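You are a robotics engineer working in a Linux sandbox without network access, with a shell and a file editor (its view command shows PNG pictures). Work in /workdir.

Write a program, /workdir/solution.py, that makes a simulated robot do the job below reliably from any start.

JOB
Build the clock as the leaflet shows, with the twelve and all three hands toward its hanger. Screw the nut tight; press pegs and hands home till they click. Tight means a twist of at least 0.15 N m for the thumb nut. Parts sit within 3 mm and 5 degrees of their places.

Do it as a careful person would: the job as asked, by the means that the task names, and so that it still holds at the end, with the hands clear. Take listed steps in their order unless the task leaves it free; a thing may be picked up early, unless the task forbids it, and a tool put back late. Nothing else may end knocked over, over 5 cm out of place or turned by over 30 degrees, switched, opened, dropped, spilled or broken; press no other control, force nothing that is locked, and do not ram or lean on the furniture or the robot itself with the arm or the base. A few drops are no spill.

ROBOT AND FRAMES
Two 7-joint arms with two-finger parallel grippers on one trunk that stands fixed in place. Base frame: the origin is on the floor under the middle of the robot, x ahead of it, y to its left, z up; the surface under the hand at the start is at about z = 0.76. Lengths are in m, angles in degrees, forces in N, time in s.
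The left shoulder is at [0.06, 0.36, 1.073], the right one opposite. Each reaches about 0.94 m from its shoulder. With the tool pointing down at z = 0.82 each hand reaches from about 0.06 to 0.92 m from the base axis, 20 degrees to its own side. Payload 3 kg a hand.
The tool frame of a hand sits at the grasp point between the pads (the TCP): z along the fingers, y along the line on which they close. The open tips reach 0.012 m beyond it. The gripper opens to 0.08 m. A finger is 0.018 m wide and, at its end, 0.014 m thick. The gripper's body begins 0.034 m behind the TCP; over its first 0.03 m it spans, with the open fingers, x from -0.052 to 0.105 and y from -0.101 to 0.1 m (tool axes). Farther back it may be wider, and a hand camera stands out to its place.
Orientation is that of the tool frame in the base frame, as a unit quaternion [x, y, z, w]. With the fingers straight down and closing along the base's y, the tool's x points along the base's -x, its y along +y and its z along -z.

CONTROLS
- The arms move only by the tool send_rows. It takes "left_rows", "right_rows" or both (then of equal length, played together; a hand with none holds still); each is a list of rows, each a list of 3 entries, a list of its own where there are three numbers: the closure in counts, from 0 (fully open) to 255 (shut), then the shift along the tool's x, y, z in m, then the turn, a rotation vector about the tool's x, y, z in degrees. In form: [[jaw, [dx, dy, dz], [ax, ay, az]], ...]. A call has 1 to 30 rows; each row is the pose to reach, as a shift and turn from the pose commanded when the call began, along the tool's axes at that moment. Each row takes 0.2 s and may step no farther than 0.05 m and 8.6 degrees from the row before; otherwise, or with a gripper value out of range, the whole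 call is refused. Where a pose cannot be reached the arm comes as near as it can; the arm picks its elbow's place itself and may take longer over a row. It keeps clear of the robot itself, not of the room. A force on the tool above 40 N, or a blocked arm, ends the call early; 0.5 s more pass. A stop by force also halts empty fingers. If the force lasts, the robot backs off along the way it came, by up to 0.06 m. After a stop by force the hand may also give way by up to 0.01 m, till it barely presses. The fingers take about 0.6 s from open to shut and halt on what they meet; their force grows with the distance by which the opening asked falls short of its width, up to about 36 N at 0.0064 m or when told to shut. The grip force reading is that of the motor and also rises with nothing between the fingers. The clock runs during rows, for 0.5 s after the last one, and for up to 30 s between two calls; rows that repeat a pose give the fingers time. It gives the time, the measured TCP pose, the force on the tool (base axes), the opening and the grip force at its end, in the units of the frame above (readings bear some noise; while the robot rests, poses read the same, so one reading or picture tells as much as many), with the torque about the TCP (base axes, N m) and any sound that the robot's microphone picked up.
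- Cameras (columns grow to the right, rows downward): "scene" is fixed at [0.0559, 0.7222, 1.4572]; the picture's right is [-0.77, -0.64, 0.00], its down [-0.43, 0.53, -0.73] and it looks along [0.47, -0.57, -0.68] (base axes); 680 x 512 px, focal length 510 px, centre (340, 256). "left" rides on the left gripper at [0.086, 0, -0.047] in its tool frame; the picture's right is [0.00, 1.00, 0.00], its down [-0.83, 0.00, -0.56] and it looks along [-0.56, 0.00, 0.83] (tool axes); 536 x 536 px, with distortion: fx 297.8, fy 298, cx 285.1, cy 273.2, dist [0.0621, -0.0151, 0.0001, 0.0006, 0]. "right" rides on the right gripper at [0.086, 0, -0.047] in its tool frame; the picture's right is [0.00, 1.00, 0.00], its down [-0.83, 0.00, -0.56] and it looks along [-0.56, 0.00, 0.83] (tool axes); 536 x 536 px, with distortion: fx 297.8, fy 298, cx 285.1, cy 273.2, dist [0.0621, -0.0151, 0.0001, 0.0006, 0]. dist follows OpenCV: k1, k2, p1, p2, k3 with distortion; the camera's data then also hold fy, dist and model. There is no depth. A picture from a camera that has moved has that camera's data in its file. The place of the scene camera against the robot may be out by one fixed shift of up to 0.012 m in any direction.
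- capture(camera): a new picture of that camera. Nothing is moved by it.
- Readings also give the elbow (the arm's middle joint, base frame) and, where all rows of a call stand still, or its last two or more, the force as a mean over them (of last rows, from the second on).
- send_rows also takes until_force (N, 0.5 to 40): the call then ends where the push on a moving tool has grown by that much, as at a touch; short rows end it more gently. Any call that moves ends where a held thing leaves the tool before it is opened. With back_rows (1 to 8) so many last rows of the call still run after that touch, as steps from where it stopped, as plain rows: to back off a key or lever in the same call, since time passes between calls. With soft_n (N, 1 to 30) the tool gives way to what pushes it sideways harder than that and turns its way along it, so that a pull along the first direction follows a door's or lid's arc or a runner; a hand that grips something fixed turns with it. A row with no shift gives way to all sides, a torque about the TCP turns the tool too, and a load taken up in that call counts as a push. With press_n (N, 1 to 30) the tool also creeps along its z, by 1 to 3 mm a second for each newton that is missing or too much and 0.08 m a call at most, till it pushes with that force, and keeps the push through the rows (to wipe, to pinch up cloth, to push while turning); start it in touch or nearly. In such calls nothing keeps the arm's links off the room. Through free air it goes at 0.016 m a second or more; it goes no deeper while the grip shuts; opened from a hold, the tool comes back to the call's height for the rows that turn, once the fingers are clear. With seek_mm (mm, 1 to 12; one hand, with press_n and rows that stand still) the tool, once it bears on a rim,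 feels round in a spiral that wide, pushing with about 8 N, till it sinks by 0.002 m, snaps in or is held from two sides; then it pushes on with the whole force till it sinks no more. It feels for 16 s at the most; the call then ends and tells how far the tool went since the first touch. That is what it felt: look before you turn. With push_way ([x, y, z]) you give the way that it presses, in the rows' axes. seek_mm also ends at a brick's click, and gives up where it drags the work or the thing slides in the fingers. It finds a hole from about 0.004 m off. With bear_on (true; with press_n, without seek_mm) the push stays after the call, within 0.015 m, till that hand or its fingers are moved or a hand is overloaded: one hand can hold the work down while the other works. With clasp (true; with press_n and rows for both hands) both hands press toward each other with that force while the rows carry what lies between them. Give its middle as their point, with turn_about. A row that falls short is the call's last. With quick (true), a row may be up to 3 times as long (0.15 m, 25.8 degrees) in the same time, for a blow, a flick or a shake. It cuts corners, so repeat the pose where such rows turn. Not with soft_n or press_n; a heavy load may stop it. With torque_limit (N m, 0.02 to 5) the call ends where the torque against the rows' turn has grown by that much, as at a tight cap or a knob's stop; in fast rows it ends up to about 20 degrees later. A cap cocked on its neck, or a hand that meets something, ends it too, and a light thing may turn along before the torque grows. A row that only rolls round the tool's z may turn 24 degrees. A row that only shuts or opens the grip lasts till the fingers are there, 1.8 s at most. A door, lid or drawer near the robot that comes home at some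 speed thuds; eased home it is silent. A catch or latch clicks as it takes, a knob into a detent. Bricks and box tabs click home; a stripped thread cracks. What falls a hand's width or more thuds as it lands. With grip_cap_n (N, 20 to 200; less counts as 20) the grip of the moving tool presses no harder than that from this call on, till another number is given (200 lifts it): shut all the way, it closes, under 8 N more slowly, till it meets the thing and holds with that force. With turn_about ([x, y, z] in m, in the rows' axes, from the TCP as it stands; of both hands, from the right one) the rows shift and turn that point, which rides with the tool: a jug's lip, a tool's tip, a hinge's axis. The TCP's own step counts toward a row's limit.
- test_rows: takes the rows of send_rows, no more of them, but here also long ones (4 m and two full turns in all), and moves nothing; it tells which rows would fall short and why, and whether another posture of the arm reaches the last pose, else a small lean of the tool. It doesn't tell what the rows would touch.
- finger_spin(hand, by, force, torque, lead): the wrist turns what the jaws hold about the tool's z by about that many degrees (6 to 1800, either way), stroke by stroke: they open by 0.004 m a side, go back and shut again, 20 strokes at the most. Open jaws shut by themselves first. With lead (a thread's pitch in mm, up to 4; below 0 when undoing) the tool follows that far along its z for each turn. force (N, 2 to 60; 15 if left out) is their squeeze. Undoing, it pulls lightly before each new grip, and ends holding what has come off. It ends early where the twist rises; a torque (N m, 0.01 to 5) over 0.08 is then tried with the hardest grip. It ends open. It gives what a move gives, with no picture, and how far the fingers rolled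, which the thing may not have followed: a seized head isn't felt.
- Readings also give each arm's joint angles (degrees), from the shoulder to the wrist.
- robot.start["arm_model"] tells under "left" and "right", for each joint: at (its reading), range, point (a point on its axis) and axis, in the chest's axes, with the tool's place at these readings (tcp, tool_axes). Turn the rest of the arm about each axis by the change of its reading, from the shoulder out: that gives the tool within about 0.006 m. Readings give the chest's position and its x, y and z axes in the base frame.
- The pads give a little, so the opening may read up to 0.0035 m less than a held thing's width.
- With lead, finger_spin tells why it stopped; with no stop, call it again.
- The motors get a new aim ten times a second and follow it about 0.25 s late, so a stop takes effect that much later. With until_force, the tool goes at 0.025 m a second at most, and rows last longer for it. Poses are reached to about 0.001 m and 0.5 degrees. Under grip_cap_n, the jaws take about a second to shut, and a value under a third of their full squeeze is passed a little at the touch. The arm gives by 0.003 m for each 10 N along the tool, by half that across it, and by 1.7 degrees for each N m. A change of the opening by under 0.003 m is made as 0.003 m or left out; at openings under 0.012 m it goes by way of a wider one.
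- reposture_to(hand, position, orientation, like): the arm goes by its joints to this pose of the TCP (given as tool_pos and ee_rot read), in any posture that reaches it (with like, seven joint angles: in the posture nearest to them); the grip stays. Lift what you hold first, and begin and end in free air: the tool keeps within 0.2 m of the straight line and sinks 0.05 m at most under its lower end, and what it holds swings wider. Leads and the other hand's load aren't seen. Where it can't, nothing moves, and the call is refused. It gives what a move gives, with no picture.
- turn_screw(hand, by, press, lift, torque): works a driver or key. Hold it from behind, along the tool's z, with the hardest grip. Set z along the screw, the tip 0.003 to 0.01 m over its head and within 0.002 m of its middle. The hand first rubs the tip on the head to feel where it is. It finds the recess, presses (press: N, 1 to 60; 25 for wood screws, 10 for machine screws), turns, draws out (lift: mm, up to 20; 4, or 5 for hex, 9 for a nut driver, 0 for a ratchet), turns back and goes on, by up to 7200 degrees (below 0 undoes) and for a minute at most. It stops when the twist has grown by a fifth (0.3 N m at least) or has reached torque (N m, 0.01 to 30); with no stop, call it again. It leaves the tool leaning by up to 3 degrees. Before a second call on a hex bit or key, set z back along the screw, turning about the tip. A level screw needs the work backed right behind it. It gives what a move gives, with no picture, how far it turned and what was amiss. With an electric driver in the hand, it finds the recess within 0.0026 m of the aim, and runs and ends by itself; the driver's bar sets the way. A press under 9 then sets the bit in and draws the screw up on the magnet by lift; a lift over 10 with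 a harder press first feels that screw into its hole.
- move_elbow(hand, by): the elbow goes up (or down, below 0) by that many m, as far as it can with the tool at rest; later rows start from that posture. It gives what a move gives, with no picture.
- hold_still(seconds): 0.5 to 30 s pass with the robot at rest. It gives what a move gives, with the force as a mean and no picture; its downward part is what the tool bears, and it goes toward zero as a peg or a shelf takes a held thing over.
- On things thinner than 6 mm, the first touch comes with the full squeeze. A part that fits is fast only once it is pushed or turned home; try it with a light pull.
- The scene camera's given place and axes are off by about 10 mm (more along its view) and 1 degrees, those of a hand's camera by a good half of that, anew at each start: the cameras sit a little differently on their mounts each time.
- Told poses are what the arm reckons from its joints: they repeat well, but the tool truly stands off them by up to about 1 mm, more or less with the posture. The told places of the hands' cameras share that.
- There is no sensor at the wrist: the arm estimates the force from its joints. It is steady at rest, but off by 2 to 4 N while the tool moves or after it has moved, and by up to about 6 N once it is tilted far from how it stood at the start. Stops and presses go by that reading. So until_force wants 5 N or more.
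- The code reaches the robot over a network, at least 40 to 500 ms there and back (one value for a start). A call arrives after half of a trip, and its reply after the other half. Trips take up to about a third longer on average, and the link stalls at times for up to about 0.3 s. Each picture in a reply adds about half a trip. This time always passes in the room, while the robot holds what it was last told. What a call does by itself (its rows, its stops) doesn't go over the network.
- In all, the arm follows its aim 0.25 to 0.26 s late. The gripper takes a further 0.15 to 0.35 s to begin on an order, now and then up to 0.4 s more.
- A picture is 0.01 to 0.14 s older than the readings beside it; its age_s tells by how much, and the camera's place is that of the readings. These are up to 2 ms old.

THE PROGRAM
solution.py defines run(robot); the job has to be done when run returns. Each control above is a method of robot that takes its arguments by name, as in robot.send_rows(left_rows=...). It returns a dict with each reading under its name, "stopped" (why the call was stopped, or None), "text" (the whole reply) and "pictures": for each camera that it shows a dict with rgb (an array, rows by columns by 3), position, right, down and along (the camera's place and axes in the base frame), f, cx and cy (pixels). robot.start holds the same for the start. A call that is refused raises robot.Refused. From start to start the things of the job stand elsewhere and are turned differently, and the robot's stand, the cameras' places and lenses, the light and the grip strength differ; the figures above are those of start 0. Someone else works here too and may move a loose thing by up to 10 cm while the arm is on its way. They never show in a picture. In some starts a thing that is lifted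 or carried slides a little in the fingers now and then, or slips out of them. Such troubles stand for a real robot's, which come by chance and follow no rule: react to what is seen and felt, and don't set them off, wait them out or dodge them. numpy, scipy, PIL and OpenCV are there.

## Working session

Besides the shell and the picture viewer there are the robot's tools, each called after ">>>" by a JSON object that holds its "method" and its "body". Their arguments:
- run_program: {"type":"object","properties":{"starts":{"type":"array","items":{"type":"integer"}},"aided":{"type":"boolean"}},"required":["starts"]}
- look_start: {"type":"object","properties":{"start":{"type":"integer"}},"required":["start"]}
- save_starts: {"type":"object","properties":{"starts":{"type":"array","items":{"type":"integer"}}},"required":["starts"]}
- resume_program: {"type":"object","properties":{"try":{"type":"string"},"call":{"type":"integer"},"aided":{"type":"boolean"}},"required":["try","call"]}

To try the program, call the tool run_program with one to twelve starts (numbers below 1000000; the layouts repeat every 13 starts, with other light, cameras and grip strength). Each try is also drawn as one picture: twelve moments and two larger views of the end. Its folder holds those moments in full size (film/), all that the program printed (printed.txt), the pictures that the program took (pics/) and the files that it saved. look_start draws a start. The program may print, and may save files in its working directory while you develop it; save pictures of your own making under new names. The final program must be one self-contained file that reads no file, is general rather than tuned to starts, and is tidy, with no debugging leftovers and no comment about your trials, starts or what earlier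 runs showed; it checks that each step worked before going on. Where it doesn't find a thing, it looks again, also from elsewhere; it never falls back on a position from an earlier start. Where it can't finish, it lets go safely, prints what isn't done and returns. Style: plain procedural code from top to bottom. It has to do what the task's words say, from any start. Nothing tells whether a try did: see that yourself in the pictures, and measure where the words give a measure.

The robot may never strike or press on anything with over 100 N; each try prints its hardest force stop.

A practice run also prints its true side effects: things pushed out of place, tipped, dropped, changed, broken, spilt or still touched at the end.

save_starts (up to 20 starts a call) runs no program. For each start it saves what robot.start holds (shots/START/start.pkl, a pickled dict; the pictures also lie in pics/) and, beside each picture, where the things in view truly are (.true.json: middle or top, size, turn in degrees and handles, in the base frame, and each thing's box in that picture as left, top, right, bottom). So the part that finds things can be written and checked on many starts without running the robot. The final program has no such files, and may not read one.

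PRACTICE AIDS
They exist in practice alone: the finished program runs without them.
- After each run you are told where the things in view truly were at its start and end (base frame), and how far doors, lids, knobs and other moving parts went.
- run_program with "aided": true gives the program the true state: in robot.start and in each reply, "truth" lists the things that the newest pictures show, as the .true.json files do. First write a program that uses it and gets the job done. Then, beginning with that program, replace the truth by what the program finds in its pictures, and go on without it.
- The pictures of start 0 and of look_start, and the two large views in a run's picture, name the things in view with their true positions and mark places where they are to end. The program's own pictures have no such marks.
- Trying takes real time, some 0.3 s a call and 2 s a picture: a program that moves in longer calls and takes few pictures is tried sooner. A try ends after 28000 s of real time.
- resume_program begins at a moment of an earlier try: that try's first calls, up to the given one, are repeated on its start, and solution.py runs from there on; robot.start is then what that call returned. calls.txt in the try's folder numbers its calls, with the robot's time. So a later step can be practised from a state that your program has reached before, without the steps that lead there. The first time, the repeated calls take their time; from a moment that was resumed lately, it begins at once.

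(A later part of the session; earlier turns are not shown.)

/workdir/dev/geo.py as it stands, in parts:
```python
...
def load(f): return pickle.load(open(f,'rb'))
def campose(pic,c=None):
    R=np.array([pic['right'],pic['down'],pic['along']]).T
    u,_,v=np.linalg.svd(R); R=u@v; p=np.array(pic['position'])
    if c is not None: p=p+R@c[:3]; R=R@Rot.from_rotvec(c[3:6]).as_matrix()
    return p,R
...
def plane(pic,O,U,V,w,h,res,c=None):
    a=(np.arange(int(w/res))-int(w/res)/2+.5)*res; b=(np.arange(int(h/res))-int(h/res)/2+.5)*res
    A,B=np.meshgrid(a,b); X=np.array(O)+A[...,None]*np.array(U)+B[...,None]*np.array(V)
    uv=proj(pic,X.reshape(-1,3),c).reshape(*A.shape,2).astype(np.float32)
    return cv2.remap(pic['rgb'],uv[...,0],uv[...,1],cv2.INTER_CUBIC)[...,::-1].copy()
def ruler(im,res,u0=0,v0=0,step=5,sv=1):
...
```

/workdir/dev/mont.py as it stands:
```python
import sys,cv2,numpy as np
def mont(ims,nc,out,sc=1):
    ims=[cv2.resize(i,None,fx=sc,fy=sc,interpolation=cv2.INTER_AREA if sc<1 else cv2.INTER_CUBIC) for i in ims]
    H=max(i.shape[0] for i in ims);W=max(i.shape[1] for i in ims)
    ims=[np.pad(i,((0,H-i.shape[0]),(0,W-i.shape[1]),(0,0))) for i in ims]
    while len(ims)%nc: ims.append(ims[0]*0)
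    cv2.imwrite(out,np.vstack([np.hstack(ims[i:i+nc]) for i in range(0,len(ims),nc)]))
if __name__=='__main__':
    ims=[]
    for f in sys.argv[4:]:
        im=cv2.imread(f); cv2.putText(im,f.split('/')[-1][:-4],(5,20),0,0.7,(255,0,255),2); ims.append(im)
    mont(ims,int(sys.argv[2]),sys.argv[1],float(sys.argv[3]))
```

View /tmp/m.png

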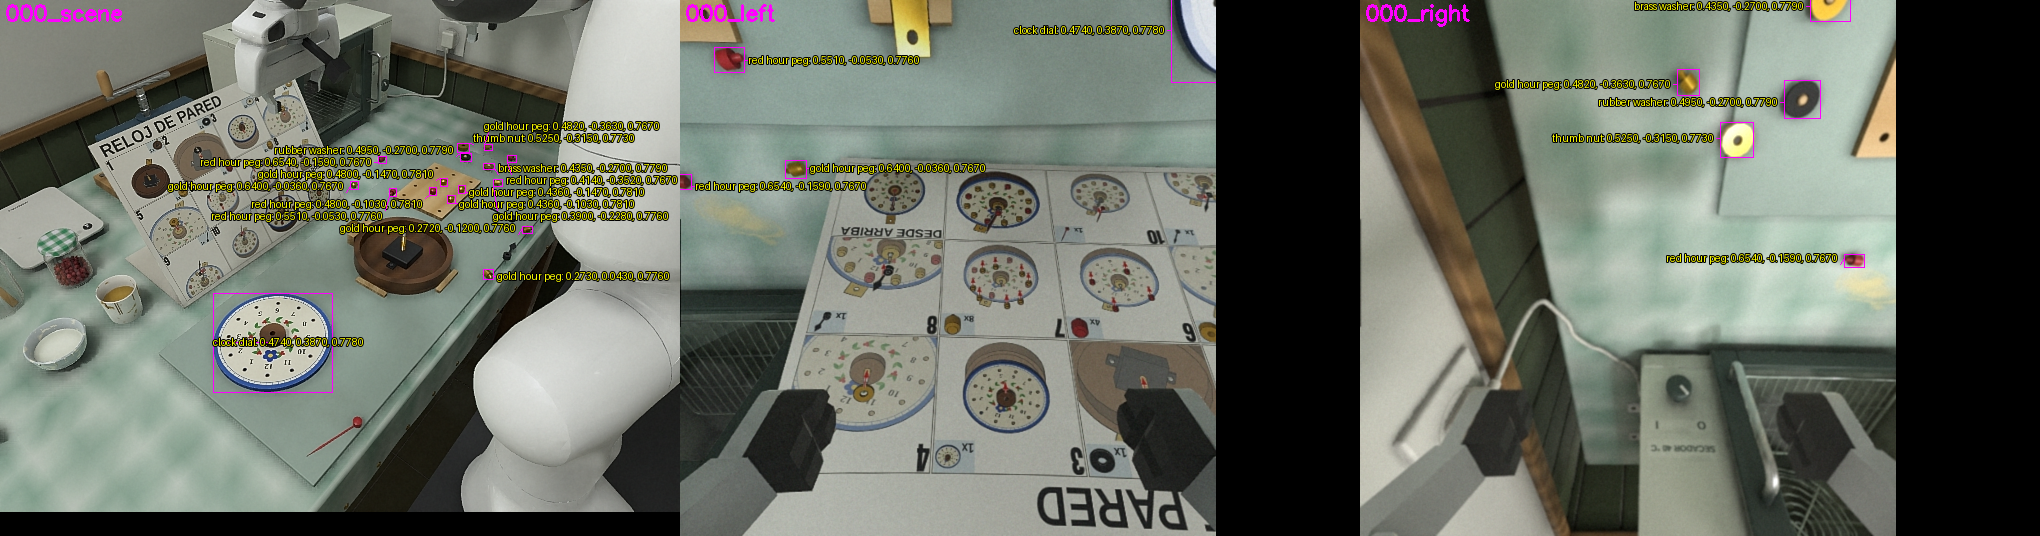

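```bash
cd /workdir; python dev/mont.py /tmp/m.png 3 1 runs/004_start1/L.png runs/004_start1/R.png runs/004_start1/R2.png runs/004_start8/L.png runs/004_start8/R.png runs/004_start8/R2.png; python - <<'E'
import pickle,json
import numpy as np
for s in range(0,13):
    T={}
    fs=[f'runs/004_start{s}/{n}.pkl' for n in ('L','R','R2')] if s else ['runs/002_start0/r_top.pkl','runs/002_start0/r_hands.pkl','runs/002_start0/sec.pkl']
    things=[]
    for f in fs: things+=pickle.load(open(f,'rb'))['truth'] or []
    for c in ('scene','left','right'):
        j=json.load(open(f'shots/{s}/pics/000_{c}.true.json')); things+= j if isinstance(j,list) else j.get('things',[])
    for t in things:
        if 'centre' in t: T[(t['name'],tuple(np.round(t['centre'][:2],2)))]=t
    if s==1: print(things[0]); print(set(k[0] for k in T))
    pickle.dump(list(T.values()),open(f'/tmp/truth{s}.pkl','wb'))
    print(s,len(T))
E
```

```text
0 16
{'name': 'rubber washer', 'centre': [0.645, -0.27, 0.779], 'size': [0.026, 0.026, 0.003], 'yaw': -90.0, 'tilt': 0, 'foot_top_z': [0.778, 0.781]}
{'brass washer', 'gold hour peg', 'hour hand', 'clock dial', 'red hour peg', 'thumb nut', 'rubber washer'}
1 17
2 16
3 16
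4 19
5 16
6 16
7 17
8 16
9 16
10 16
11 19
12 16
```

View /tmp/m.png

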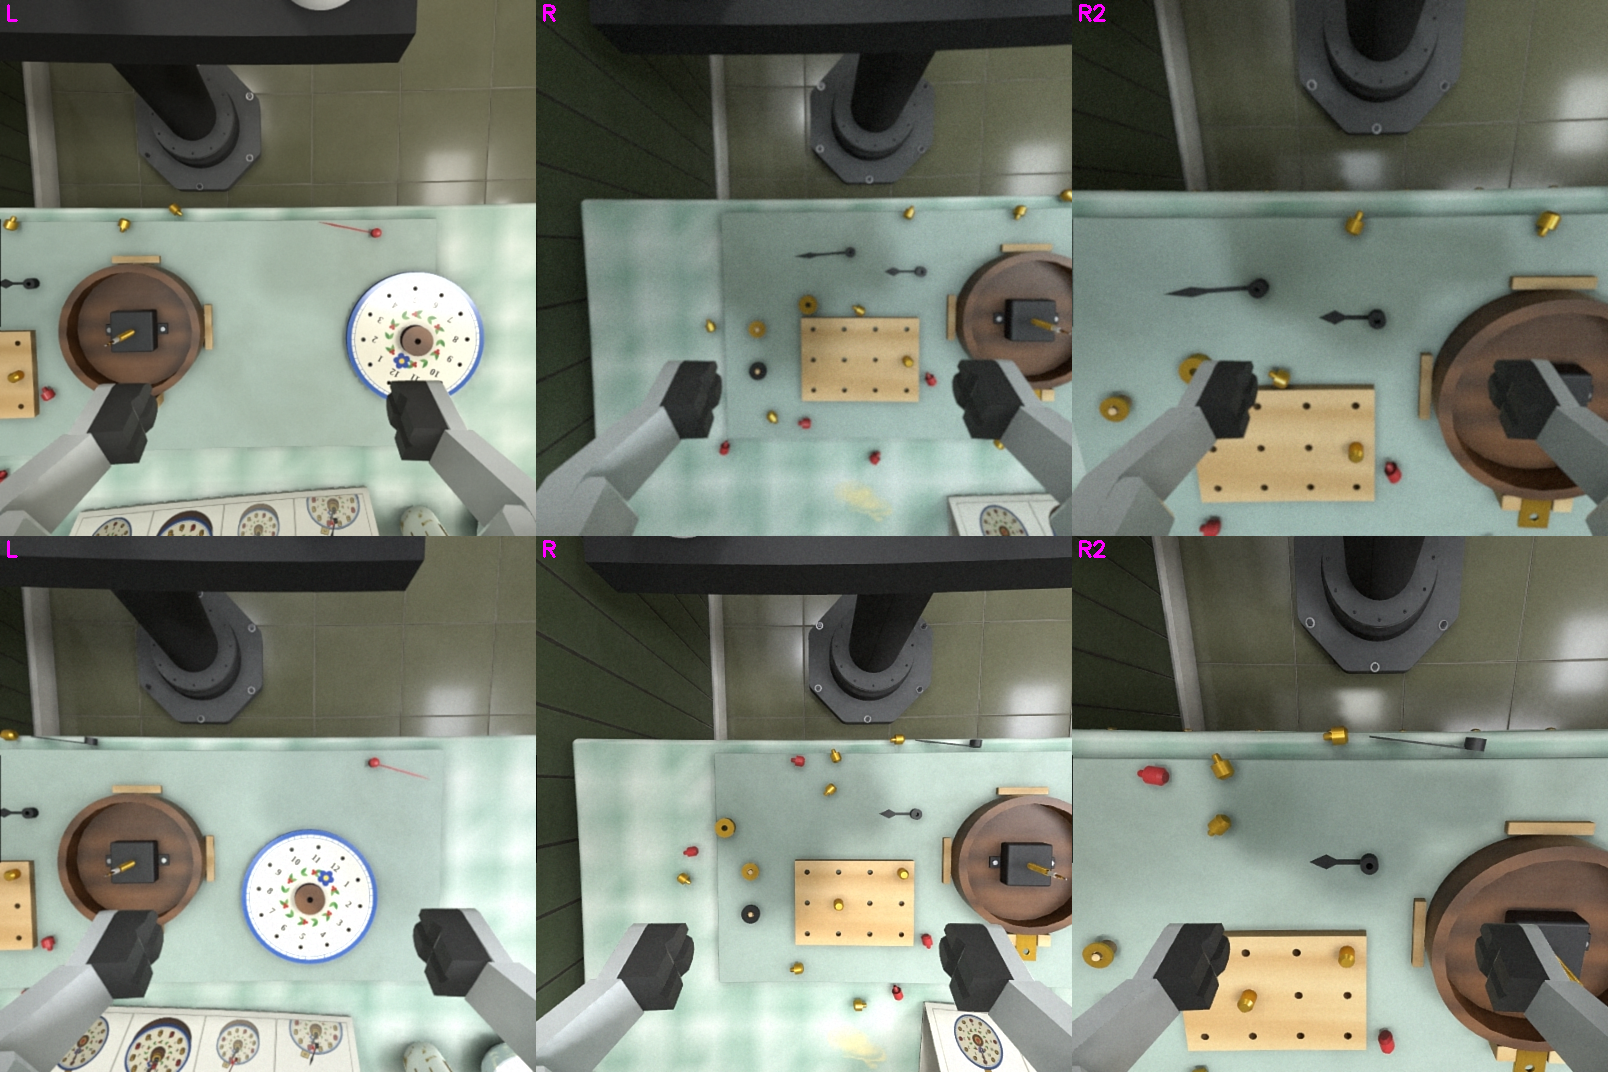

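```bash
cd /workdir; cat > /tmp/z.py <<'E'
import sys; sys.path.insert(0,'dev')
from geo import *
from mont import mont
cl=np.load('/tmp/c_left.npy'); cr=np.load('/tmp/c_right.npy')
ims=[]
def top(f,c,O,w,h,res):
    im=plane(load(f),O,[0,1,0],[1,0,0],w,h,res,c); return ruler(im,res)
for f in ('runs/002_start0/r_hands.pkl','runs/002_start0/sec.pkl'):
    p=load(f); print(p['position'],[(t['name'],t['centre'],t['yaw'],t['size']) for t in p['truth'] if 'hand' in t['name']])
for f in ('runs/016_start13/h0.pkl','runs/016_start13/m0.pkl','runs/016_start13/h1.pkl','runs/016_start13/m1.pkl'):
    p=load(f); print(p['position'],[(t['name'],t['centre'],t['yaw'],t['size']) for t in p['truth'] if 'hand' in t['name']])
E
python /tmp/z.py; python dev/mont.py /tmp/m.png 4 0.9 runs/002_start0/r_hands.png runs/002_start0/sec.png runs/016_start13/h1.png runs/016_start13/m1.png runs/020_start13/a0.png runs/020_start13/f0.png runs/020_start13/g0.png runs/017_start13/m3.png
```

```text
[ 0.2361 -0.1003  0.9023] []
[0.2268 0.4154 0.9223] []
[ 0.2805 -0.111   0.8855] [('hour hand', [0.272, -0.047, 0.773], -173.0, [0.015, 0.058, 0.009]), ('minute hand', [0.347, -0.141, 0.773], -99.0, [0.015, 0.088, 0.009]), ('second hand', [0.29, 0.454, 0.774], -17.0, [0.013, 0.091, 0.01])]
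[ 0.3964 -0.1482  0.8858] [('hour hand', [0.441, 0.089, 0.832], -120.0, [0.015, 0.058, 0.009]), ('minute hand', [0.347, -0.141, 0.773], -99.0, [0.015, 0.088, 0.009]), ('second hand', [0.29, 0.454, 0.774], -17.0, [0.013, 0.091, 0.01])]
[ 0.2804 -0.1108  0.846 ] [('hour hand', [0.272, -0.047, 0.773], -173.0, [0.015, 0.058, 0.009]), ('minute hand', [0.347, -0.141, 0.773], -99.0, [0.015, 0.088, 0.009]), ('second hand', [0.29, 0.454, 0.774], -17.0, [0.013, 0.091, 0.01])]
[ 0.397  -0.1487  0.8454] [('hour hand', [0.441, 0.089, 0.832], -120.0, [0.015, 0.058, 0.009]), ('minute hand', [0.347, -0.141, 0.773], -99.0, [0.015, 0.088, 0.009]), ('second hand', [0.29, 0.454, 0.774], -17.0, [0.013, 0.091, 0.01])]
```

View /tmp/m.png

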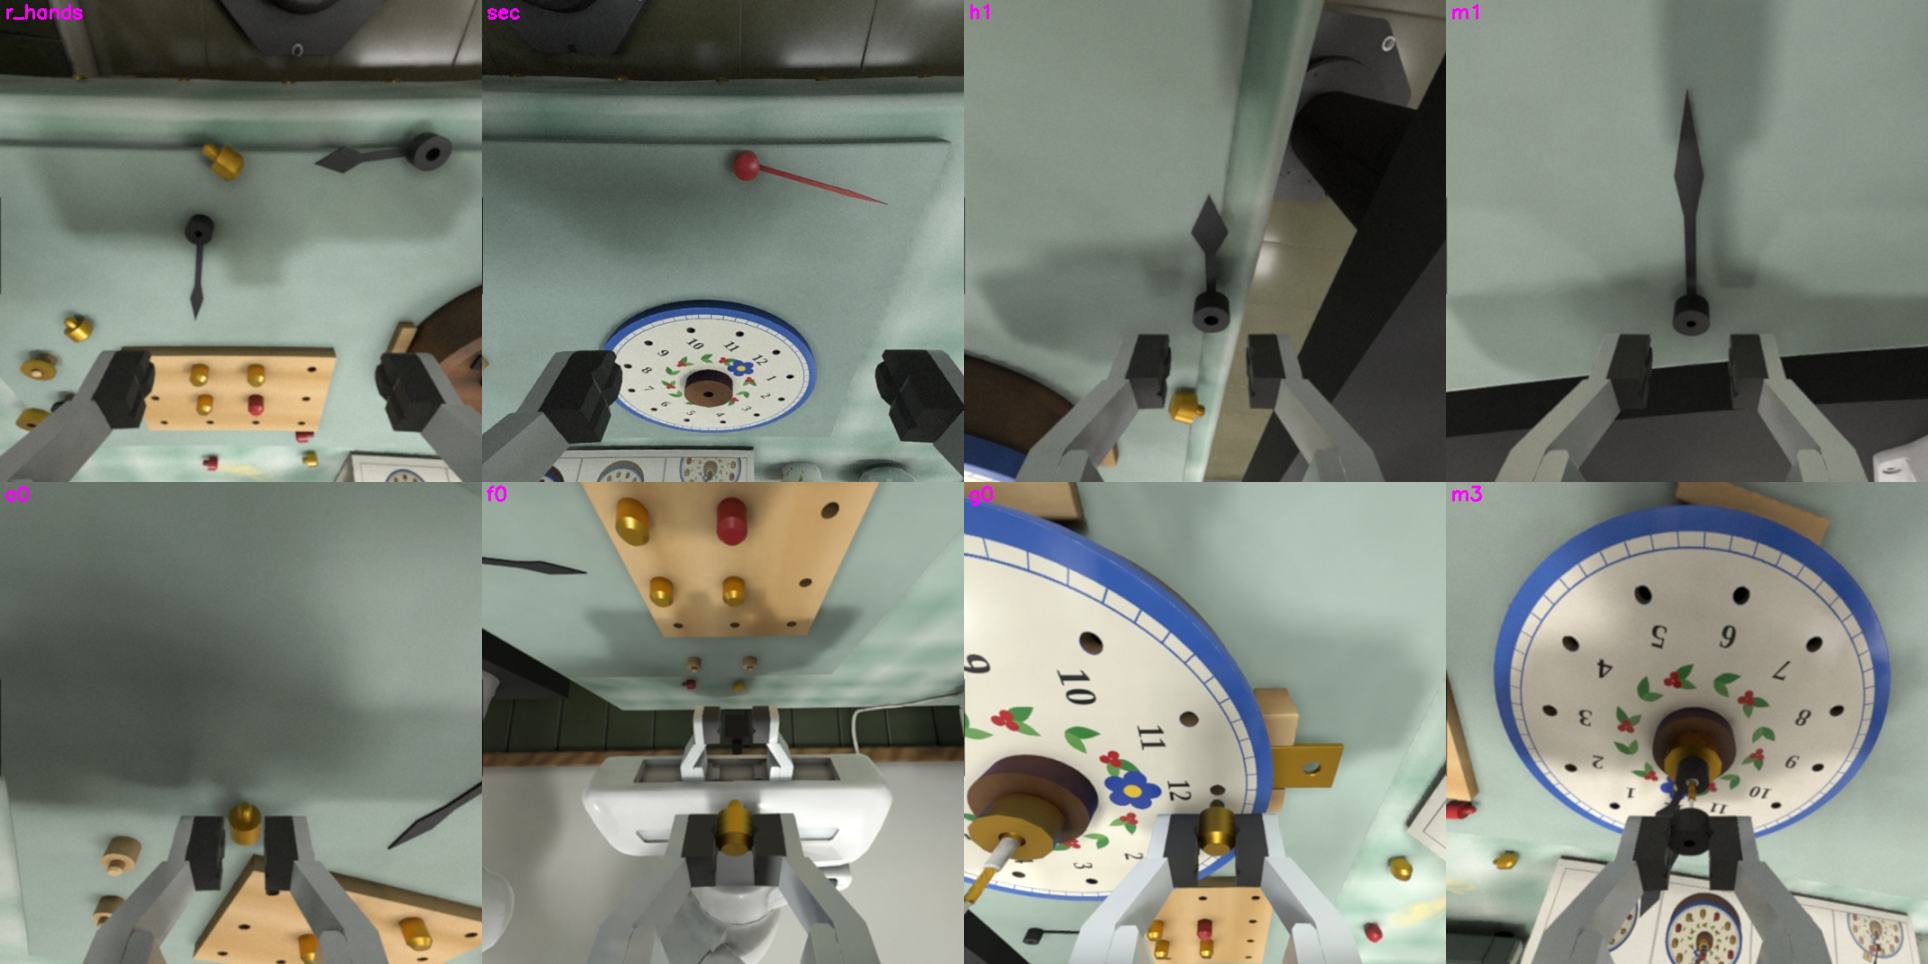

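```bash
cd /workdir; cat > /tmp/z.py <<'E'
import sys; sys.path.insert(0,'dev')
from geo import *
np.set_printoptions(suppress=True,precision=4,linewidth=150)
for s in range(0,13,2):
    st=load(f'shots/{s}/start.pkl')
    for h in ('left','right'):
        R=Rot.from_quat(st[h+'_ee_rot']).as_matrix(); p,C=campose(st['pictures'][h]); pic=st['pictures'][h]
        print(s,h,R.T@(p-st[h+'_tool_pos']),Rot.from_matrix(R.T@C).as_euler('ZXY',degrees=True).round(2),pic['f'],pic['cx'],pic['cy'],pic['rgb'].shape,st[h+'_tool_pos'],st[h+'_ee_rot'])
for n in ('L','R','R2'):
    p=load(f'runs/004_start1/{n}.pkl'); print(p['tcp'],p['cmd'])
D='runs/003_start0/'
for h in ('left','right'):
    for i in range(10):
        pic=load(D+f'{h}_tray{i}.pkl'); p,C=campose(pic)
        M=np.array([[0,1,0],[-np.cos(np.radians(34.2)),0,-np.sin(np.radians(34.2))],[-np.sin(np.radians(34.2)),0,np.cos(np.radians(34.2))]]).T
        R=C@M.T
        print(h,i,((p-R@[0.086,0,-0.047]-pic['tcp'])*1000).round(1),Rot.from_matrix(R@pic['R'].T).as_rotvec(degrees=True).round(2),pic['tcp'],np.round(pic['cmd'][1]))
E
python /tmp/z.py
```

```text
0 left [ 0.0863  0.0003 -0.0482] [ 90.05 -34.19  -0.08] 297.8 285.1 273.2 (536, 536, 3) [0.6297, 0.1421, 1.0506] [0.0, 1.0, 0.0, 0.0]
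0 right [ 0.0863 -0.0003 -0.0454] [ 90.07 -34.19  -0.02] 297.8 285.1 273.2 (536, 536, 3) [0.5613, -0.3918, 1.0203] [-0.001, 1.0, 0.0, 0.0]
2 left [ 0.0855 -0.0002 -0.0481] [ 90.04 -34.27  -0.02] 297.8 285.1 273.2 (536, 536, 3) [0.5733, 0.1008, 1.057] [0.0, 1.0, 0.0, 0.0]
2 right [ 0.0853 -0.0005 -0.0461] [ 90.   -34.28  -0.04] 297.8 285.1 273.2 (536, 536, 3) [0.5397, -0.3231, 1.0835] [0.0, 1.0, 0.0, -0.001]
4 left [ 0.0861  0.0002 -0.048 ] [ 89.98 -34.16  -0.04] 297.8 285.1 273.2 (536, 536, 3) [0.482, -0.0569, 1.015] [0.0, 1.0, 0.0, 0.0]
4 right [ 0.086   0.     -0.0461] [ 89.96 -34.1   -0.06] 297.8 285.1 273.2 (536, 536, 3) [0.4108, -0.4365, 1.0173] [0.0, 1.0, 0.0, 0.0]
6 left [ 0.0856 -0.0002 -0.0481] [ 89.94 -34.21  -0.08] 297.8 285.1 273.2 (536, 536, 3) [0.6142, 0.1102, 1.1017] [0.001, 1.0, 0.0, 0.0]
6 right [ 0.0856 -0.0002 -0.0463] [ 89.97 -34.22  -0.08] 297.8 285.1 273.2 (536, 536, 3) [0.4881, -0.2881, 1.0707] [0.0, 1.0, 0.0, 0.0]
8 left [ 0.0858  0.0004 -0.0482] [ 89.97 -34.35  -0.01] 297.8 285.1 273.2 (536, 536, 3) [0.6302, 0.2186, 1.0674] [0.0, 1.0, 0.0, 0.0]
8 right [ 0.0859  0.0004 -0.0463] [ 90.05 -34.44   0.06] 297.8 285.1 273.2 (536, 536, 3) [0.5492, -0.3632, 1.0925] [0.0, 1.0, 0.0, -0.002]
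10 left [ 0.0839  0.0004 -0.0458] [ 90.   -34.3   -0.02] 297.8 285.1 273.2 (536, 536, 3) [0.66, 0.1485, 1.0564] [-0.001, 1.0, 0.0, 0.0]
10 right [ 0.0861  0.0008 -0.0454] [ 89.96 -34.34  -0.08] 297.8 285.1 273.2 (536, 536, 3) [0.5259, -0.3057, 1.0267] [0.0, 1.0, 0.0, 0.0]
12 left [ 0.086   0.0001 -0.0482] [ 90.04 -34.18   0.  ] 297.8 285.1 273.2 (536, 536, 3) [0.5343, 0.0293, 1.0448] [0.0, 1.0, 0.0, 0.0]
12 right [ 0.0858 -0.0005 -0.0459] [ 89.97 -34.15   0.01] 297.8 285.1 273.2 (536, 536, 3) [0.5178, -0.4564, 1.0307] [0.001, 1.0, 0.0, 0.0]Traceback (most recent call last):
  File "/tmp/z.py", line 10, in <module>
    p=load(f'runs/004_start1/{n}.pkl'); print(p['tcp'],p['cmd'])
                                                       ~^^^^^^^
KeyError: 'cmd'
```

```bash
cd /workdir; cat > /tmp/z.py <<'E'
import sys; sys.path.insert(0,'dev')
from geo import *
np.set_printoptions(suppress=True,precision=4,linewidth=150)
for n in ('L','R','R2'):
    p=load(f'runs/004_start1/{n}.pkl'); print(p['tcp'],p['position'])
D='runs/003_start0/'
M=np.array([[0,1,0],[-np.cos(np.radians(34.2)),0,-np.sin(np.radians(34.2))],[-np.sin(np.radians(34.2)),0,np.cos(np.radians(34.2))]]).T
def show(f):
    pic=load(f); p,C=campose(pic); R=C@M.T
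    print(f[-12:],((p-R@[0.086,0,-0.047]-pic['tcp'])*1000).round(1),Rot.from_matrix(R@pic['R'].T).as_rotvec(degrees=True).round(2),pic['tcp'],Rot.from_matrix(R@np.diag([-1,1,-1])).as_euler('ZYX',degrees=True).round(), ((pic['tcp']-pic['cmd'][0])*1000).round(1) if 'cmd' in pic else '')
for h in ('left','right'):
    for i in range(10): show(D+f'{h}_tray{i}.pkl')
for i in range(5): show(f'runs/016_start13/h{i}.pkl')
for i in range(5): show(f'runs/016_start13/m{i}.pkl')
for i in range(4): show(f'runs/003_start0/right_fing{20*i}.pkl')
E
python /tmp/z.py
```

```text
[0.5198 0.2993 1.105 ] [0.469  0.2991 1.1893]
[ 0.5203 -0.1698  1.1046] [ 0.4692 -0.1699  1.1874]
[ 0.466  -0.05    0.9296] [ 0.4012 -0.0497  1.0023]
ft_tray0.pkl [-0.1 -0.1  1.4] [-0.08 -0.   -0.03] [ 0.5102 -0.1259  0.9543] [ 0. 30.  0.] 
ft_tray1.pkl [-0.5 -0.1  1.2] [-0.04  0.06 -0.02] [ 0.4546 -0.1255  0.8979] [-0. -0. -0.] 
ft_tray2.pkl [0.  0.5 0.7] [ 0.08  0.21 -0.05] [ 0.4941 -0.1248  0.8549] [-0. 10.  0.] 
ft_tray3.pkl [-0.1 -0.   1.3] [-0.08 -0.01 -0.16] [ 0.4846 -0.1212  0.8995] [40. 15.  0.] 
ft_tray4.pkl [-0.6 -0.1  1.4] [-0.02  0.02  0.  ] [ 0.5048 -0.1494  0.9149] [-45.  30.  -0.] 
ft_tray5.pkl [-0.6 -0.2  1.7] [-0.07  0.04 -0.1 ] [ 0.4735 -0.1185  0.8723] [-45.  -0.   0.] 
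ft_tray6.pkl [-0.8 -0.6  1.4] [-0.08 -0.02  0.11] [ 0.48   -0.1409  0.8991] [-90.  20.  -0.] 
ft_tray7.pkl [-1.1 -0.5  1.4] [-0.09  0.07 -0.02] [ 0.4691 -0.1362  0.8994] [-135.   20.    0.] 
ft_tray8.pkl [-0.6 -0.1  1.4] [-0.01  0.09 -0.28] [ 0.4798 -0.1267  0.856 ] [-90.   0.  -0.] 
ft_tray9.pkl [-0.1 -0.1  1. ] [-0.08  0.1  -0.18] [ 0.5229 -0.1413  0.8717] [-20.  35.  -0.] 
ht_tray0.pkl [-0.2 -0.8 -2.1] [-0.15  0.04 -0.13] [ 0.5122 -0.1245  0.9556] [-0. 30.  0.] 
ht_tray1.pkl [-0.3 -0.3 -2.5] [-0.06  0.11 -0.04] [ 0.4538 -0.1254  0.8972] [-0.  0. -0.] 
ht_tray2.pkl [-0.2 -0.9 -2.3] [ 0.07  0.1  -0.13] [ 0.4954 -0.1244  0.8545] [ 0. 10.  0.] 
ht_tray3.pkl [-0.6 -0.6 -1.7] [-0.02  0.06  0.12] [ 0.4838 -0.1286  0.9001] [-40.  15.  -0.] 
ht_tray4.pkl [-0.5 -0.4 -1.8] [-0.09 -0.04 -0.18] [ 0.5045 -0.0996  0.9141] [45. 30.  0.] 
ht_tray5.pkl [-0.4  0.1 -1.3] [-0.07  0.07 -0.1 ] [ 0.4733 -0.1324  0.873 ] [45.  0. -0.] 
ht_tray6.pkl [-0.7  0.4 -1. ] [-0.03 -0.   -0.06] [ 0.4805 -0.1093  0.8989] [90. 20. -0.] 
ht_tray7.pkl [-0.6 -0.5 -1.2] [-0.    0.07 -0.25] [ 0.4676 -0.1134  0.8992] [135.  20.   0.] 
ht_tray8.pkl [-0.4  0.5 -1.1] [ 0.15  0.07 -0.19] [ 0.4805 -0.1235  0.856 ] [90.  0.  0.] 
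ht_tray9.pkl [-0.   0.6 -2.1] [-0.03  0.06  0.1 ] [ 0.5228 -0.1096  0.872 ] [20. 35.  0.] 
art13/h0.pkl [ 0.9  0.1 -1.6] [ 0.03 -0.14 -0.02] [ 0.2692 -0.0258  0.84  ] [97.  0.  0.] [-0.1 -0.   0. ]
art13/h1.pkl [ 0.7  0.4 -1.3] [ 0.01 -0.15 -0.07] [ 0.2694 -0.0259  0.8002] [97.  0.  0.] [ 0.  -0.1  0.1]
art13/h2.pkl [ 0.9  0.2 -1.4] [ 0.05 -0.14 -0.03] [ 0.2696 -0.0258  0.8801] [97. -0.  0.] [ 0.1 -0.   0. ]
art13/h3.pkl [ 0.3 -0.  -1.3] [ 0.07 -0.03 -0.05] [0.4237 0.1001 0.8693] [-180.    0.    0.] [-0.1  0.  -0.4]
art13/h4.pkl [ 0.4 -0.  -1.6] [ 0.02 -0.1  -0.02] [0.4248 0.1006 0.89  ] [180.  -0.  -0.] [0.4 0.3 0. ]
art13/m0.pkl [ 0.7  0.2 -1.8] [ 0.05 -0.05  0.01] [ 0.3108 -0.1352  0.8405] [171.   0.   0.] [-0.1  0.   0.3]
art13/m1.pkl [ 1.   0.4 -1.6] [ 0.06 -0.06  0.03] [ 0.3111 -0.1359  0.7999] [171.   0.   0.] [ 0.  -0.3 -0. ]
art13/m2.pkl [ 0.4 -0.2 -1.3] [ 0.09 -0.04 -0.04] [ 0.3112 -0.1356  0.8803] [171.  -0.  -0.] [ 0.1 -0.1  0.1]
art13/m3.pkl [ 0.6  0.3 -1.5] [ 0.   -0.04 -0.05] [0.4246 0.1001 0.8701] [180.   0.  -0.] [0. 0. 0.]
art13/m4.pkl [ 0.3  0.2 -0.1] [ 0.02 -0.12 -0.06] [0.425  0.1005 0.8889] [180.   0.   0.] [ 0.3  0.3 -0.6]
ht_fing0.pkl [-0.4 -0.2 -1.2] [-0.05 -0.05 -0.05] [ 0.4214 -0.3005  0.9193] [0. 0. 0.] 
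t_fing20.pkl [-0.4 -0.2 -1.2] [-0.05 -0.05 -0.05] [ 0.4214 -0.3005  0.9193] [0. 0. 0.] 
t_fing40.pkl [-0.4 -0.2 -1.2] [-0.05 -0.05 -0.05] [ 0.4214 -0.3005  0.9193] [0. 0. 0.] 
t_fing60.pkl [-0.4 -0.2 -1.2] [-0.05 -0.05 -0.05] [ 0.4214 -0.3005  0.9193] [0. 0. 0.] 
```

```bash
mkdir -p /workdir/dev/src; cd /workdir/dev/src; cat > a_base.py <<'E'
"""Build the wall clock of the leaflet with two arms and their hand cameras.

Lengths are in metres, angles in degrees and forces in newtons. A pose is a position ("at") and
a rotation matrix ("axes") in the base frame. The board frame has its origin on the work mat,
under the middle of the peg tray.
"""
import cv2
import numpy as np
from numpy.linalg import norm
from scipy import ndimage
from scipy.optimize import least_squares
from scipy.spatial.transform import Rotation

X, Y, Z = np.eye(3)
ARMS = ('right', 'left')
OTHER = {'left': 'right', 'right': 'left'}
SIDE = {'left': 1, 'right': -1}

FINGER_TIP = 0.012      # how far the tips reach beyond the TCP
FULL_OPENING = 0.08
TOUCH = 7               # force that ends a guarded move

robot_state = {}        # the robot, its newest readings and its arm model
arms = {}               # for each arm: commanded pose, jaw, camera calibration, load
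board = {}              # the board frame and what is known of the clock
parts = []              # the loose parts as they were last seen


class Setback(Exception):
    """A step went wrong in a way that another attempt may put right."""


# ---------------------------------------------------------------- geometry

def unit(vector):
    return vector / norm(vector)


def turn(axis, degrees):
    return cv2.Rodrigues(np.radians(degrees) * np.asarray(axis, float))[0]


def rotation_vector(axes):
    return Rotation.from_matrix(axes).as_rotvec(degrees=True)


def attitude(yaw, pitch=0, roll=0):
    """Tool axes. All zero: fingers down, camera toward the robot. Pitch lifts the camera."""
    return turn(Z, yaw) @ np.diag([-1., 1., -1.]) @ turn(Y, pitch) @ turn(X, roll)


def align(start, end):
    """The least rotation that takes one direction into another."""
    axis = np.cross(start, end)
    if norm(axis) < 1e-9:
        return np.eye(3) if start @ end > 0 else turn(X, 180)
    return turn(unit(axis), angle_between(start, end))


def angle_between(first, second):
    return np.degrees(np.arccos(np.clip(unit(first) @ unit(second), -1, 1)))


def heading(vector):
    return np.degrees(np.arctan2(vector[1], vector[0]))


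def wrap(degrees, period=360):
    return (degrees + period / 2) % period - period / 2


def level(vector):
    return vector * [1, 1, 0]


def at_height(point, height):
    """The point straight above or below, so high over the mat."""
    return np.array([point[0], point[1], board['at'][2] + height])


def from_board(x, y, z):
    return board['at'] + board['axes'] @ [x, y, z]


def to_board(points):
    return (points - board['at']) @ board['axes']


def grid_points(xs, ys, zs):
    return np.stack(np.meshgrid(xs, ys, zs), -1).reshape(-1, 3)


# ---------------------------------------------------------------- readings and kinematics

def call(control, **arguments):
    reply = getattr(robot_state['robot'], control)(**arguments)
    robot_state['readings'].update(reply)
    return reply


def reading(arm, name):
    return np.array(robot_state['readings'][f'{arm}_{name}'])


def tool_pose(arm):
    return reading(arm, 'tool_pos'), Rotation.from_quat(reading(arm, 'ee_rot')).as_matrix()


def forward(arm, joints):
    """The tool pose for these joint angles, with a point on each joint's axis and that axis."""
    model = robot_state['model'][arm]
    rotation, shift = robot_state['chest_axes'], robot_state['chest_at']
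    points, axes = [], []
    for point, axis, rest, angle in zip(model['point'], model['axis'], model['at'], joints):
        points.append(rotation @ point + shift)
        axes.append(rotation @ axis)
        step = turn(axes[-1], angle - rest)
        rotation, shift = step @ rotation, step @ (shift - points[-1]) + points[-1]
    tool_axes = rotation @ np.transpose(model['tool_axes'])
    return rotation @ model['tcp'] + shift, tool_axes, np.array(points), np.array(axes)


def refine_joints(arm, joints, at, axes):
    """Joint angles near the given ones that reach the pose, the third joint held; or None."""
    joints = np.array(joints, float)
    free = [0, 1, 3, 4, 5, 6]
    for _ in range(25):
        tool_at, tool_axes, points, joint_axes = forward(arm, joints)
        error = np.r_[at - tool_at, 0.3 * cv2.Rodrigues(axes @ tool_axes.T)[0].ravel()]
        if np.abs(error).max() < 3e-4:
            return joints
        slopes = np.r_[np.cross(joint_axes, tool_at - points).T, 0.3 * joint_axes.T][:, free]
        step = np.degrees(np.linalg.solve(slopes.T @ slopes + 1e-4 * np.eye(6), slopes.T @ error))
        joints[free] += step * min(1, 20 / np.abs(step).max())
    return None


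def within_range(arm, joints, spare=4):
    low, high = np.transpose(robot_state['model'][arm]['range'])
    return joints is not None and bool(np.all((joints > low + spare) & (joints < high - spare)))


def solve_joints(arm, at, axes, swing=0):
    """The elbow-up posture for a pose, with the third joint at `swing`; None if out of reach."""
    shoulder = forward(arm, robot_state['model'][arm]['at'])[2][0]
    bearing = heading(at - shoulder)
    lean = rotation_vector(align(-Z, axes[:, 2]))
    upright = align(axes[:, 2], -Z) @ axes
    roll = -SIDE[arm] * (bearing - heading(-upright[:, 0]))
    joints = np.array([-SIDE[arm] * bearing, 20, 0, 130, 0, 30, wrap(roll + 45) - 45])
    easy = shoulder + 0.5 * unit(level(at - shoulder)) + (at[2] - shoulder[2]) * Z
    for share in np.linspace(0, 1, 3 + int(norm(lean) / 25)):
        joints[2] = swing * share
        joints = refine_joints(arm, joints, easy + share * (at - easy), turn(lean, share) @ upright)
        if joints is None:
            return None
    joints[6] = wrap(joints[6] + 45) - 45
    return joints if within_range(arm, joints) else None


# ---------------------------------------------------------------- short moves

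def jaw_count(opening):
    return int(round(255 * (1 - opening / FULL_OPENING)))


def adopt_pose(arm):
    """Take the measured pose for the commanded one, as after a stop or a press."""
    arms[arm]['at'], arms[arm]['axes'] = tool_pose(arm)


def move(arm, at, axes=None, opening=None, step=0.04, **limits):
    """Move the tool in a straight line. Returns the robot's reply."""
    state = arms[arm]
    if opening is not None:
        state['jaw'] = jaw_count(opening)
    if axes is not None:
        state['aim'] = axes
    shift = state['axes'].T @ (at - state['at'])
    spin = rotation_vector(state['axes'].T @ state['aim'])
    count = int(np.clip(np.ceil(max(norm(shift) / step, norm(spin) / 8)), 1, 30))
    rows = [[state['jaw'], (shift * k / count).tolist(), (spin * k / count).tolist()]
            for k in range(1, count + 1)]
    reply = call('send_rows', **{f'{arm}_rows': rows}, **limits)
    adopt_pose(arm)
    if not reply['stopped'] and norm(state['at'] - at) < 0.002:
        state['at'] = (state['at'] + at) / 2
        state['axes'] = turn(rotation_vector(state['aim'] @ state['axes'].T), 0.5) @ state['axes']
    return reply


def stand(arm, count=1, **limits):
    """Send rows that keep the pose, for the fingers or for a press."""
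    rows = [[arms[arm]['jaw'], [0, 0, 0], [0, 0, 0]]] * count
    reply = call('send_rows', **{f'{arm}_rows': rows}, **limits)
    if reply['stopped'] or 'press_n' in limits:
        adopt_pose(arm)
    return reply


def set_opening(arm, opening):
    """Open or shut the fingers. Returns the gap that they then have."""
    arms[arm]['jaw'] = jaw_count(opening)
    stand(arm)
    return float(reading(arm, 'finger_gap'))


def back_off(arm, distance):
    """Draw the tool back along its own axis."""
    return move(arm, arms[arm]['at'] - distance * arms[arm]['aim'][:, 2])
E
cat > b_camera.py <<'E'


# ---------------------------------------------------------------- cameras

CAMERA_AT = np.array([0.086, 0, -0.047])


def told_axes(picture):
    left, _, right = np.linalg.svd(np.transpose([picture['right'], picture['down'], picture['along']]))
    return left @ right


def look(arm):
    """Take a picture with this arm's camera and keep the tool pose with it."""
    picture = call('capture', camera=arm)['pictures'][arm]
    view = {'arm': arm, 'at': tool_pose(arm)[0], 'axes': told_axes(picture) @ arms[arm]['mount'].T,
            'rgb': cv2.GaussianBlur(picture['rgb'].astype(np.float32), (0, 0), 0.7),
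            'focal': np.array([picture['f'], picture.get('fy', picture['f'])]),
            'centre': np.array([picture['cx'], picture['cy']]),
            'warp': np.array(picture.get('dist', np.zeros(5))),
            'gap': float(reading(arm, 'finger_gap'))}
    view['open'] = beside_fingers(view)
    return view


def camera_pose(view, calibration=None):
    """Where the camera was; the calibration is a shift and a turn from its told mount."""
    state = arms[view['arm']]
    calibration = state['calibration'] if calibration is None else calibration
    return (view['at'] + view['axes'] @ (CAMERA_AT + calibration[:3]),
            view['axes'] @ turn(calibration[3:], 1) @ state['mount'])


def project(view, points, calibration=None):
    eye, axes = camera_pose(view, calibration)
    local = (points - eye) @ axes
    depth = np.maximum(local[..., 2], 1e-3)
    x, y = np.clip(local[..., 0] / depth, -1.5, 1.5), np.clip(local[..., 1] / depth, -1.5, 1.5)
    k1, k2, p1, p2, k3 = view['warp']
    r2 = x * x + y * y
    radial = 1 + r2 * (k1 + r2 * (k2 + r2 * k3))
    bent = np.stack([x * radial + 2 * p1 * x * y + p2 * (r2 + 2 * x * x),
                     y * radial + p1 * (r2 + 2 * y * y) + 2 * p2 * x * y], -1)
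    return bent * view['focal'] + view['centre']


def beside_fingers(view):
    """A mask of the picture that is 0 where the gripper's own fingers are."""
    mask = np.ones(view['rgb'].shape[:2], np.uint8)
    inner = view['gap'] / 2
    pad = grid_points([-0.0105, 0.0105], [inner - 0.0005, inner + 0.0165], [-0.014, 0.0135])
    knuckle = np.r_[grid_points([-0.012, 0.012], [inner + 0.004, inner + 0.019], [-0.004]),
                    grid_points([-0.016, 0.016], [inner + 0.002, inner + 0.042], [-0.034, -0.06])]
    for side in (-1, 1):
        for piece in (pad, knuckle):
            corners = project(view, view['at'] + (piece * [1, side, 1]) @ view['axes'].T)
            cv2.fillConvexPoly(mask, cv2.convexHull(np.round(corners).astype(np.int32)), 0)
    return mask


def sample(view, points):
    """White-balanced colours at a grid of points, and whether each point is in sight."""
    pixels = project(view, points).astype(np.float32)
    colours = cv2.remap(view['rgb'], pixels, None, cv2.INTER_LINEAR, borderMode=cv2.BORDER_REPLICATE)
    seen = cv2.remap(view['open'], pixels, None, cv2.INTER_NEAREST) > 0
    return colours * arms[view['arm']]['balance'], seen


def plane_points(centre, axes, half, step):
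    """A grid in the plane of the first two axes: rows run along the first one."""
    rows, columns = (np.arange(-round(h / step), round(h / step) + 1) * step
                     for h in np.broadcast_to(half, 2))
    return centre + rows[:, None, None] * axes[:, 0] + columns[None, :, None] * axes[:, 1]


def tints(colours):
    """Log brightness, and how much redder than green and greener than blue."""
    red, green, blue = np.moveaxis(np.log(colours + 8), -1, 0)
    return green, red - green, green - blue


def ramp(values, low, high):
    return np.clip((values - low) / (high - low), 0, 1)


def disc(radius):
    size = 2 * int(round(radius)) + 1
    return cv2.getStructuringElement(cv2.MORPH_ELLIPSE, (size, size))


def colour_mask(colours, seen, colour, step):
    """How much each sample looks like a part of this colour, from 0 to 1."""
    light, redness, yellowness = tints(colours)
    if colour == 'gold':
        mask = ramp(yellowness, 0.35, 0.7) * ramp(redness, 0.75, 0.55)
    elif colour == 'red':
        mask = ramp(redness, 0.3, 0.75) * ramp(redness - yellowness, 0.2, 0.4)
    elif colour == 'blue':
        mask = ramp(-yellowness, 0.25, 0.55)
    else:
        size = 2 * int(0.017 / step) + 1
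        ground = cv2.morphologyEx(light, cv2.MORPH_CLOSE, np.ones((size, size), np.uint8))
        mask = ramp(ground - light, 0.25, 0.7) * ramp(np.hypot(redness, yellowness), 0.4, 0.25)
    mask = mask * seen
    solid = mask > 0.5
    return np.where(ndimage.binary_fill_holes(solid) & ~solid, 1, mask).astype(np.float32)


def blobs(mask, points, smallest, largest, step):
    """The middles of the round blobs in a mask whose diameter lies in this range."""
    count, labels, stats, _ = cv2.connectedComponentsWithStats(mask.astype(np.uint8))
    found = []
    for label in range(1, count):
        diameter = 2 * np.sqrt(stats[label, cv2.CC_STAT_AREA] / np.pi) * step
        span = stats[label, 2:4].max() * step
        if smallest < diameter < largest and span < 1.15 * diameter + step:
            found.append(points[labels == label].mean(0))
    return found


def dark_spots(view, centre, axes, half, smallest, largest):
    """The holes that show in a light, flat face."""
    step = 0.0004
    points = plane_points(centre, axes, half, step)
    colours, seen = sample(view, points)
    light = colours[..., 0]
    size = 2 * int(0.008 / step) + 1
    face = cv2.morphologyEx(light, cv2.MORPH_CLOSE, np.ones((size, size), np.uint8))
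    return blobs((light < 0.6 * face) | ~seen, points, smallest, largest, step)
E
cat > /tmp/z.py <<'E'
import sys; sys.path.insert(0,'/workdir/dev')
from off import *
D='runs/003_start0/'
ims=[]
for h in ARMS:
  for g in (0,20,60):
    v=load_view(D+f'{h}_fing{g}.pkl',h)
    im=v['rgb'][...,::-1].astype(np.uint8).copy()
    cs,_=cv2.findContours(1-v['open'],cv2.RETR_LIST,cv2.CHAIN_APPROX_NONE); cv2.drawContours(im,cs,-1,(255,0,255),1); ims.append(im[300:])
mont(ims,3,'/tmp/m.png')
E
cat > ../off.py <<'E'
import glob,pickle,os,time,sys
from mont import mont
for f in sorted(glob.glob('/workdir/dev/src/*.py')): exec(compile(open(f).read(),f,'exec'))
np.set_printoptions(suppress=True,precision=4,linewidth=170)
def load(f): return pickle.load(open(f,'rb'))
class Fake:
    class Refused(Exception): pass
    def capture(s,camera): return {'pictures':{camera:s.pic}}
fake=Fake(); _st=load('/workdir/shots/0/start.pkl')
robot_state.update(robot=fake,readings=dict(_st),model=_st['arm_model'],chest_at=np.array(_st['chest position']),chest_axes=np.array(_st['chest axes']).T)
for h in ARMS:
    M=tool_pose(h)[1].T@told_axes(_st['pictures'][h]); c=np.load(f'/tmp/c_{h}.npy')
    arms[h]={'mount':M,'calibration':np.r_[M@c[:3],np.degrees(M@c[3:])],'balance':np.ones(3,np.float32),'load':None}
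def load_view(f,h,usecam=False):
    pic=load(f); fake.pic=pic; r=robot_state['readings']; r[h+'_tool_pos']=pic['tcp']; r[h+'_finger_gap']=pic.get('gap',0.08)
    if usecam: r[h+'_tool_pos']=np.array(pic['position'])-told_axes(pic)@arms[h]['mount'].T@CAMERA_AT
    v=look(h); v['truth']=pic.get('truth'); return v
E
cd /workdir; python /tmp/z.py
```

```text
(no output)
```

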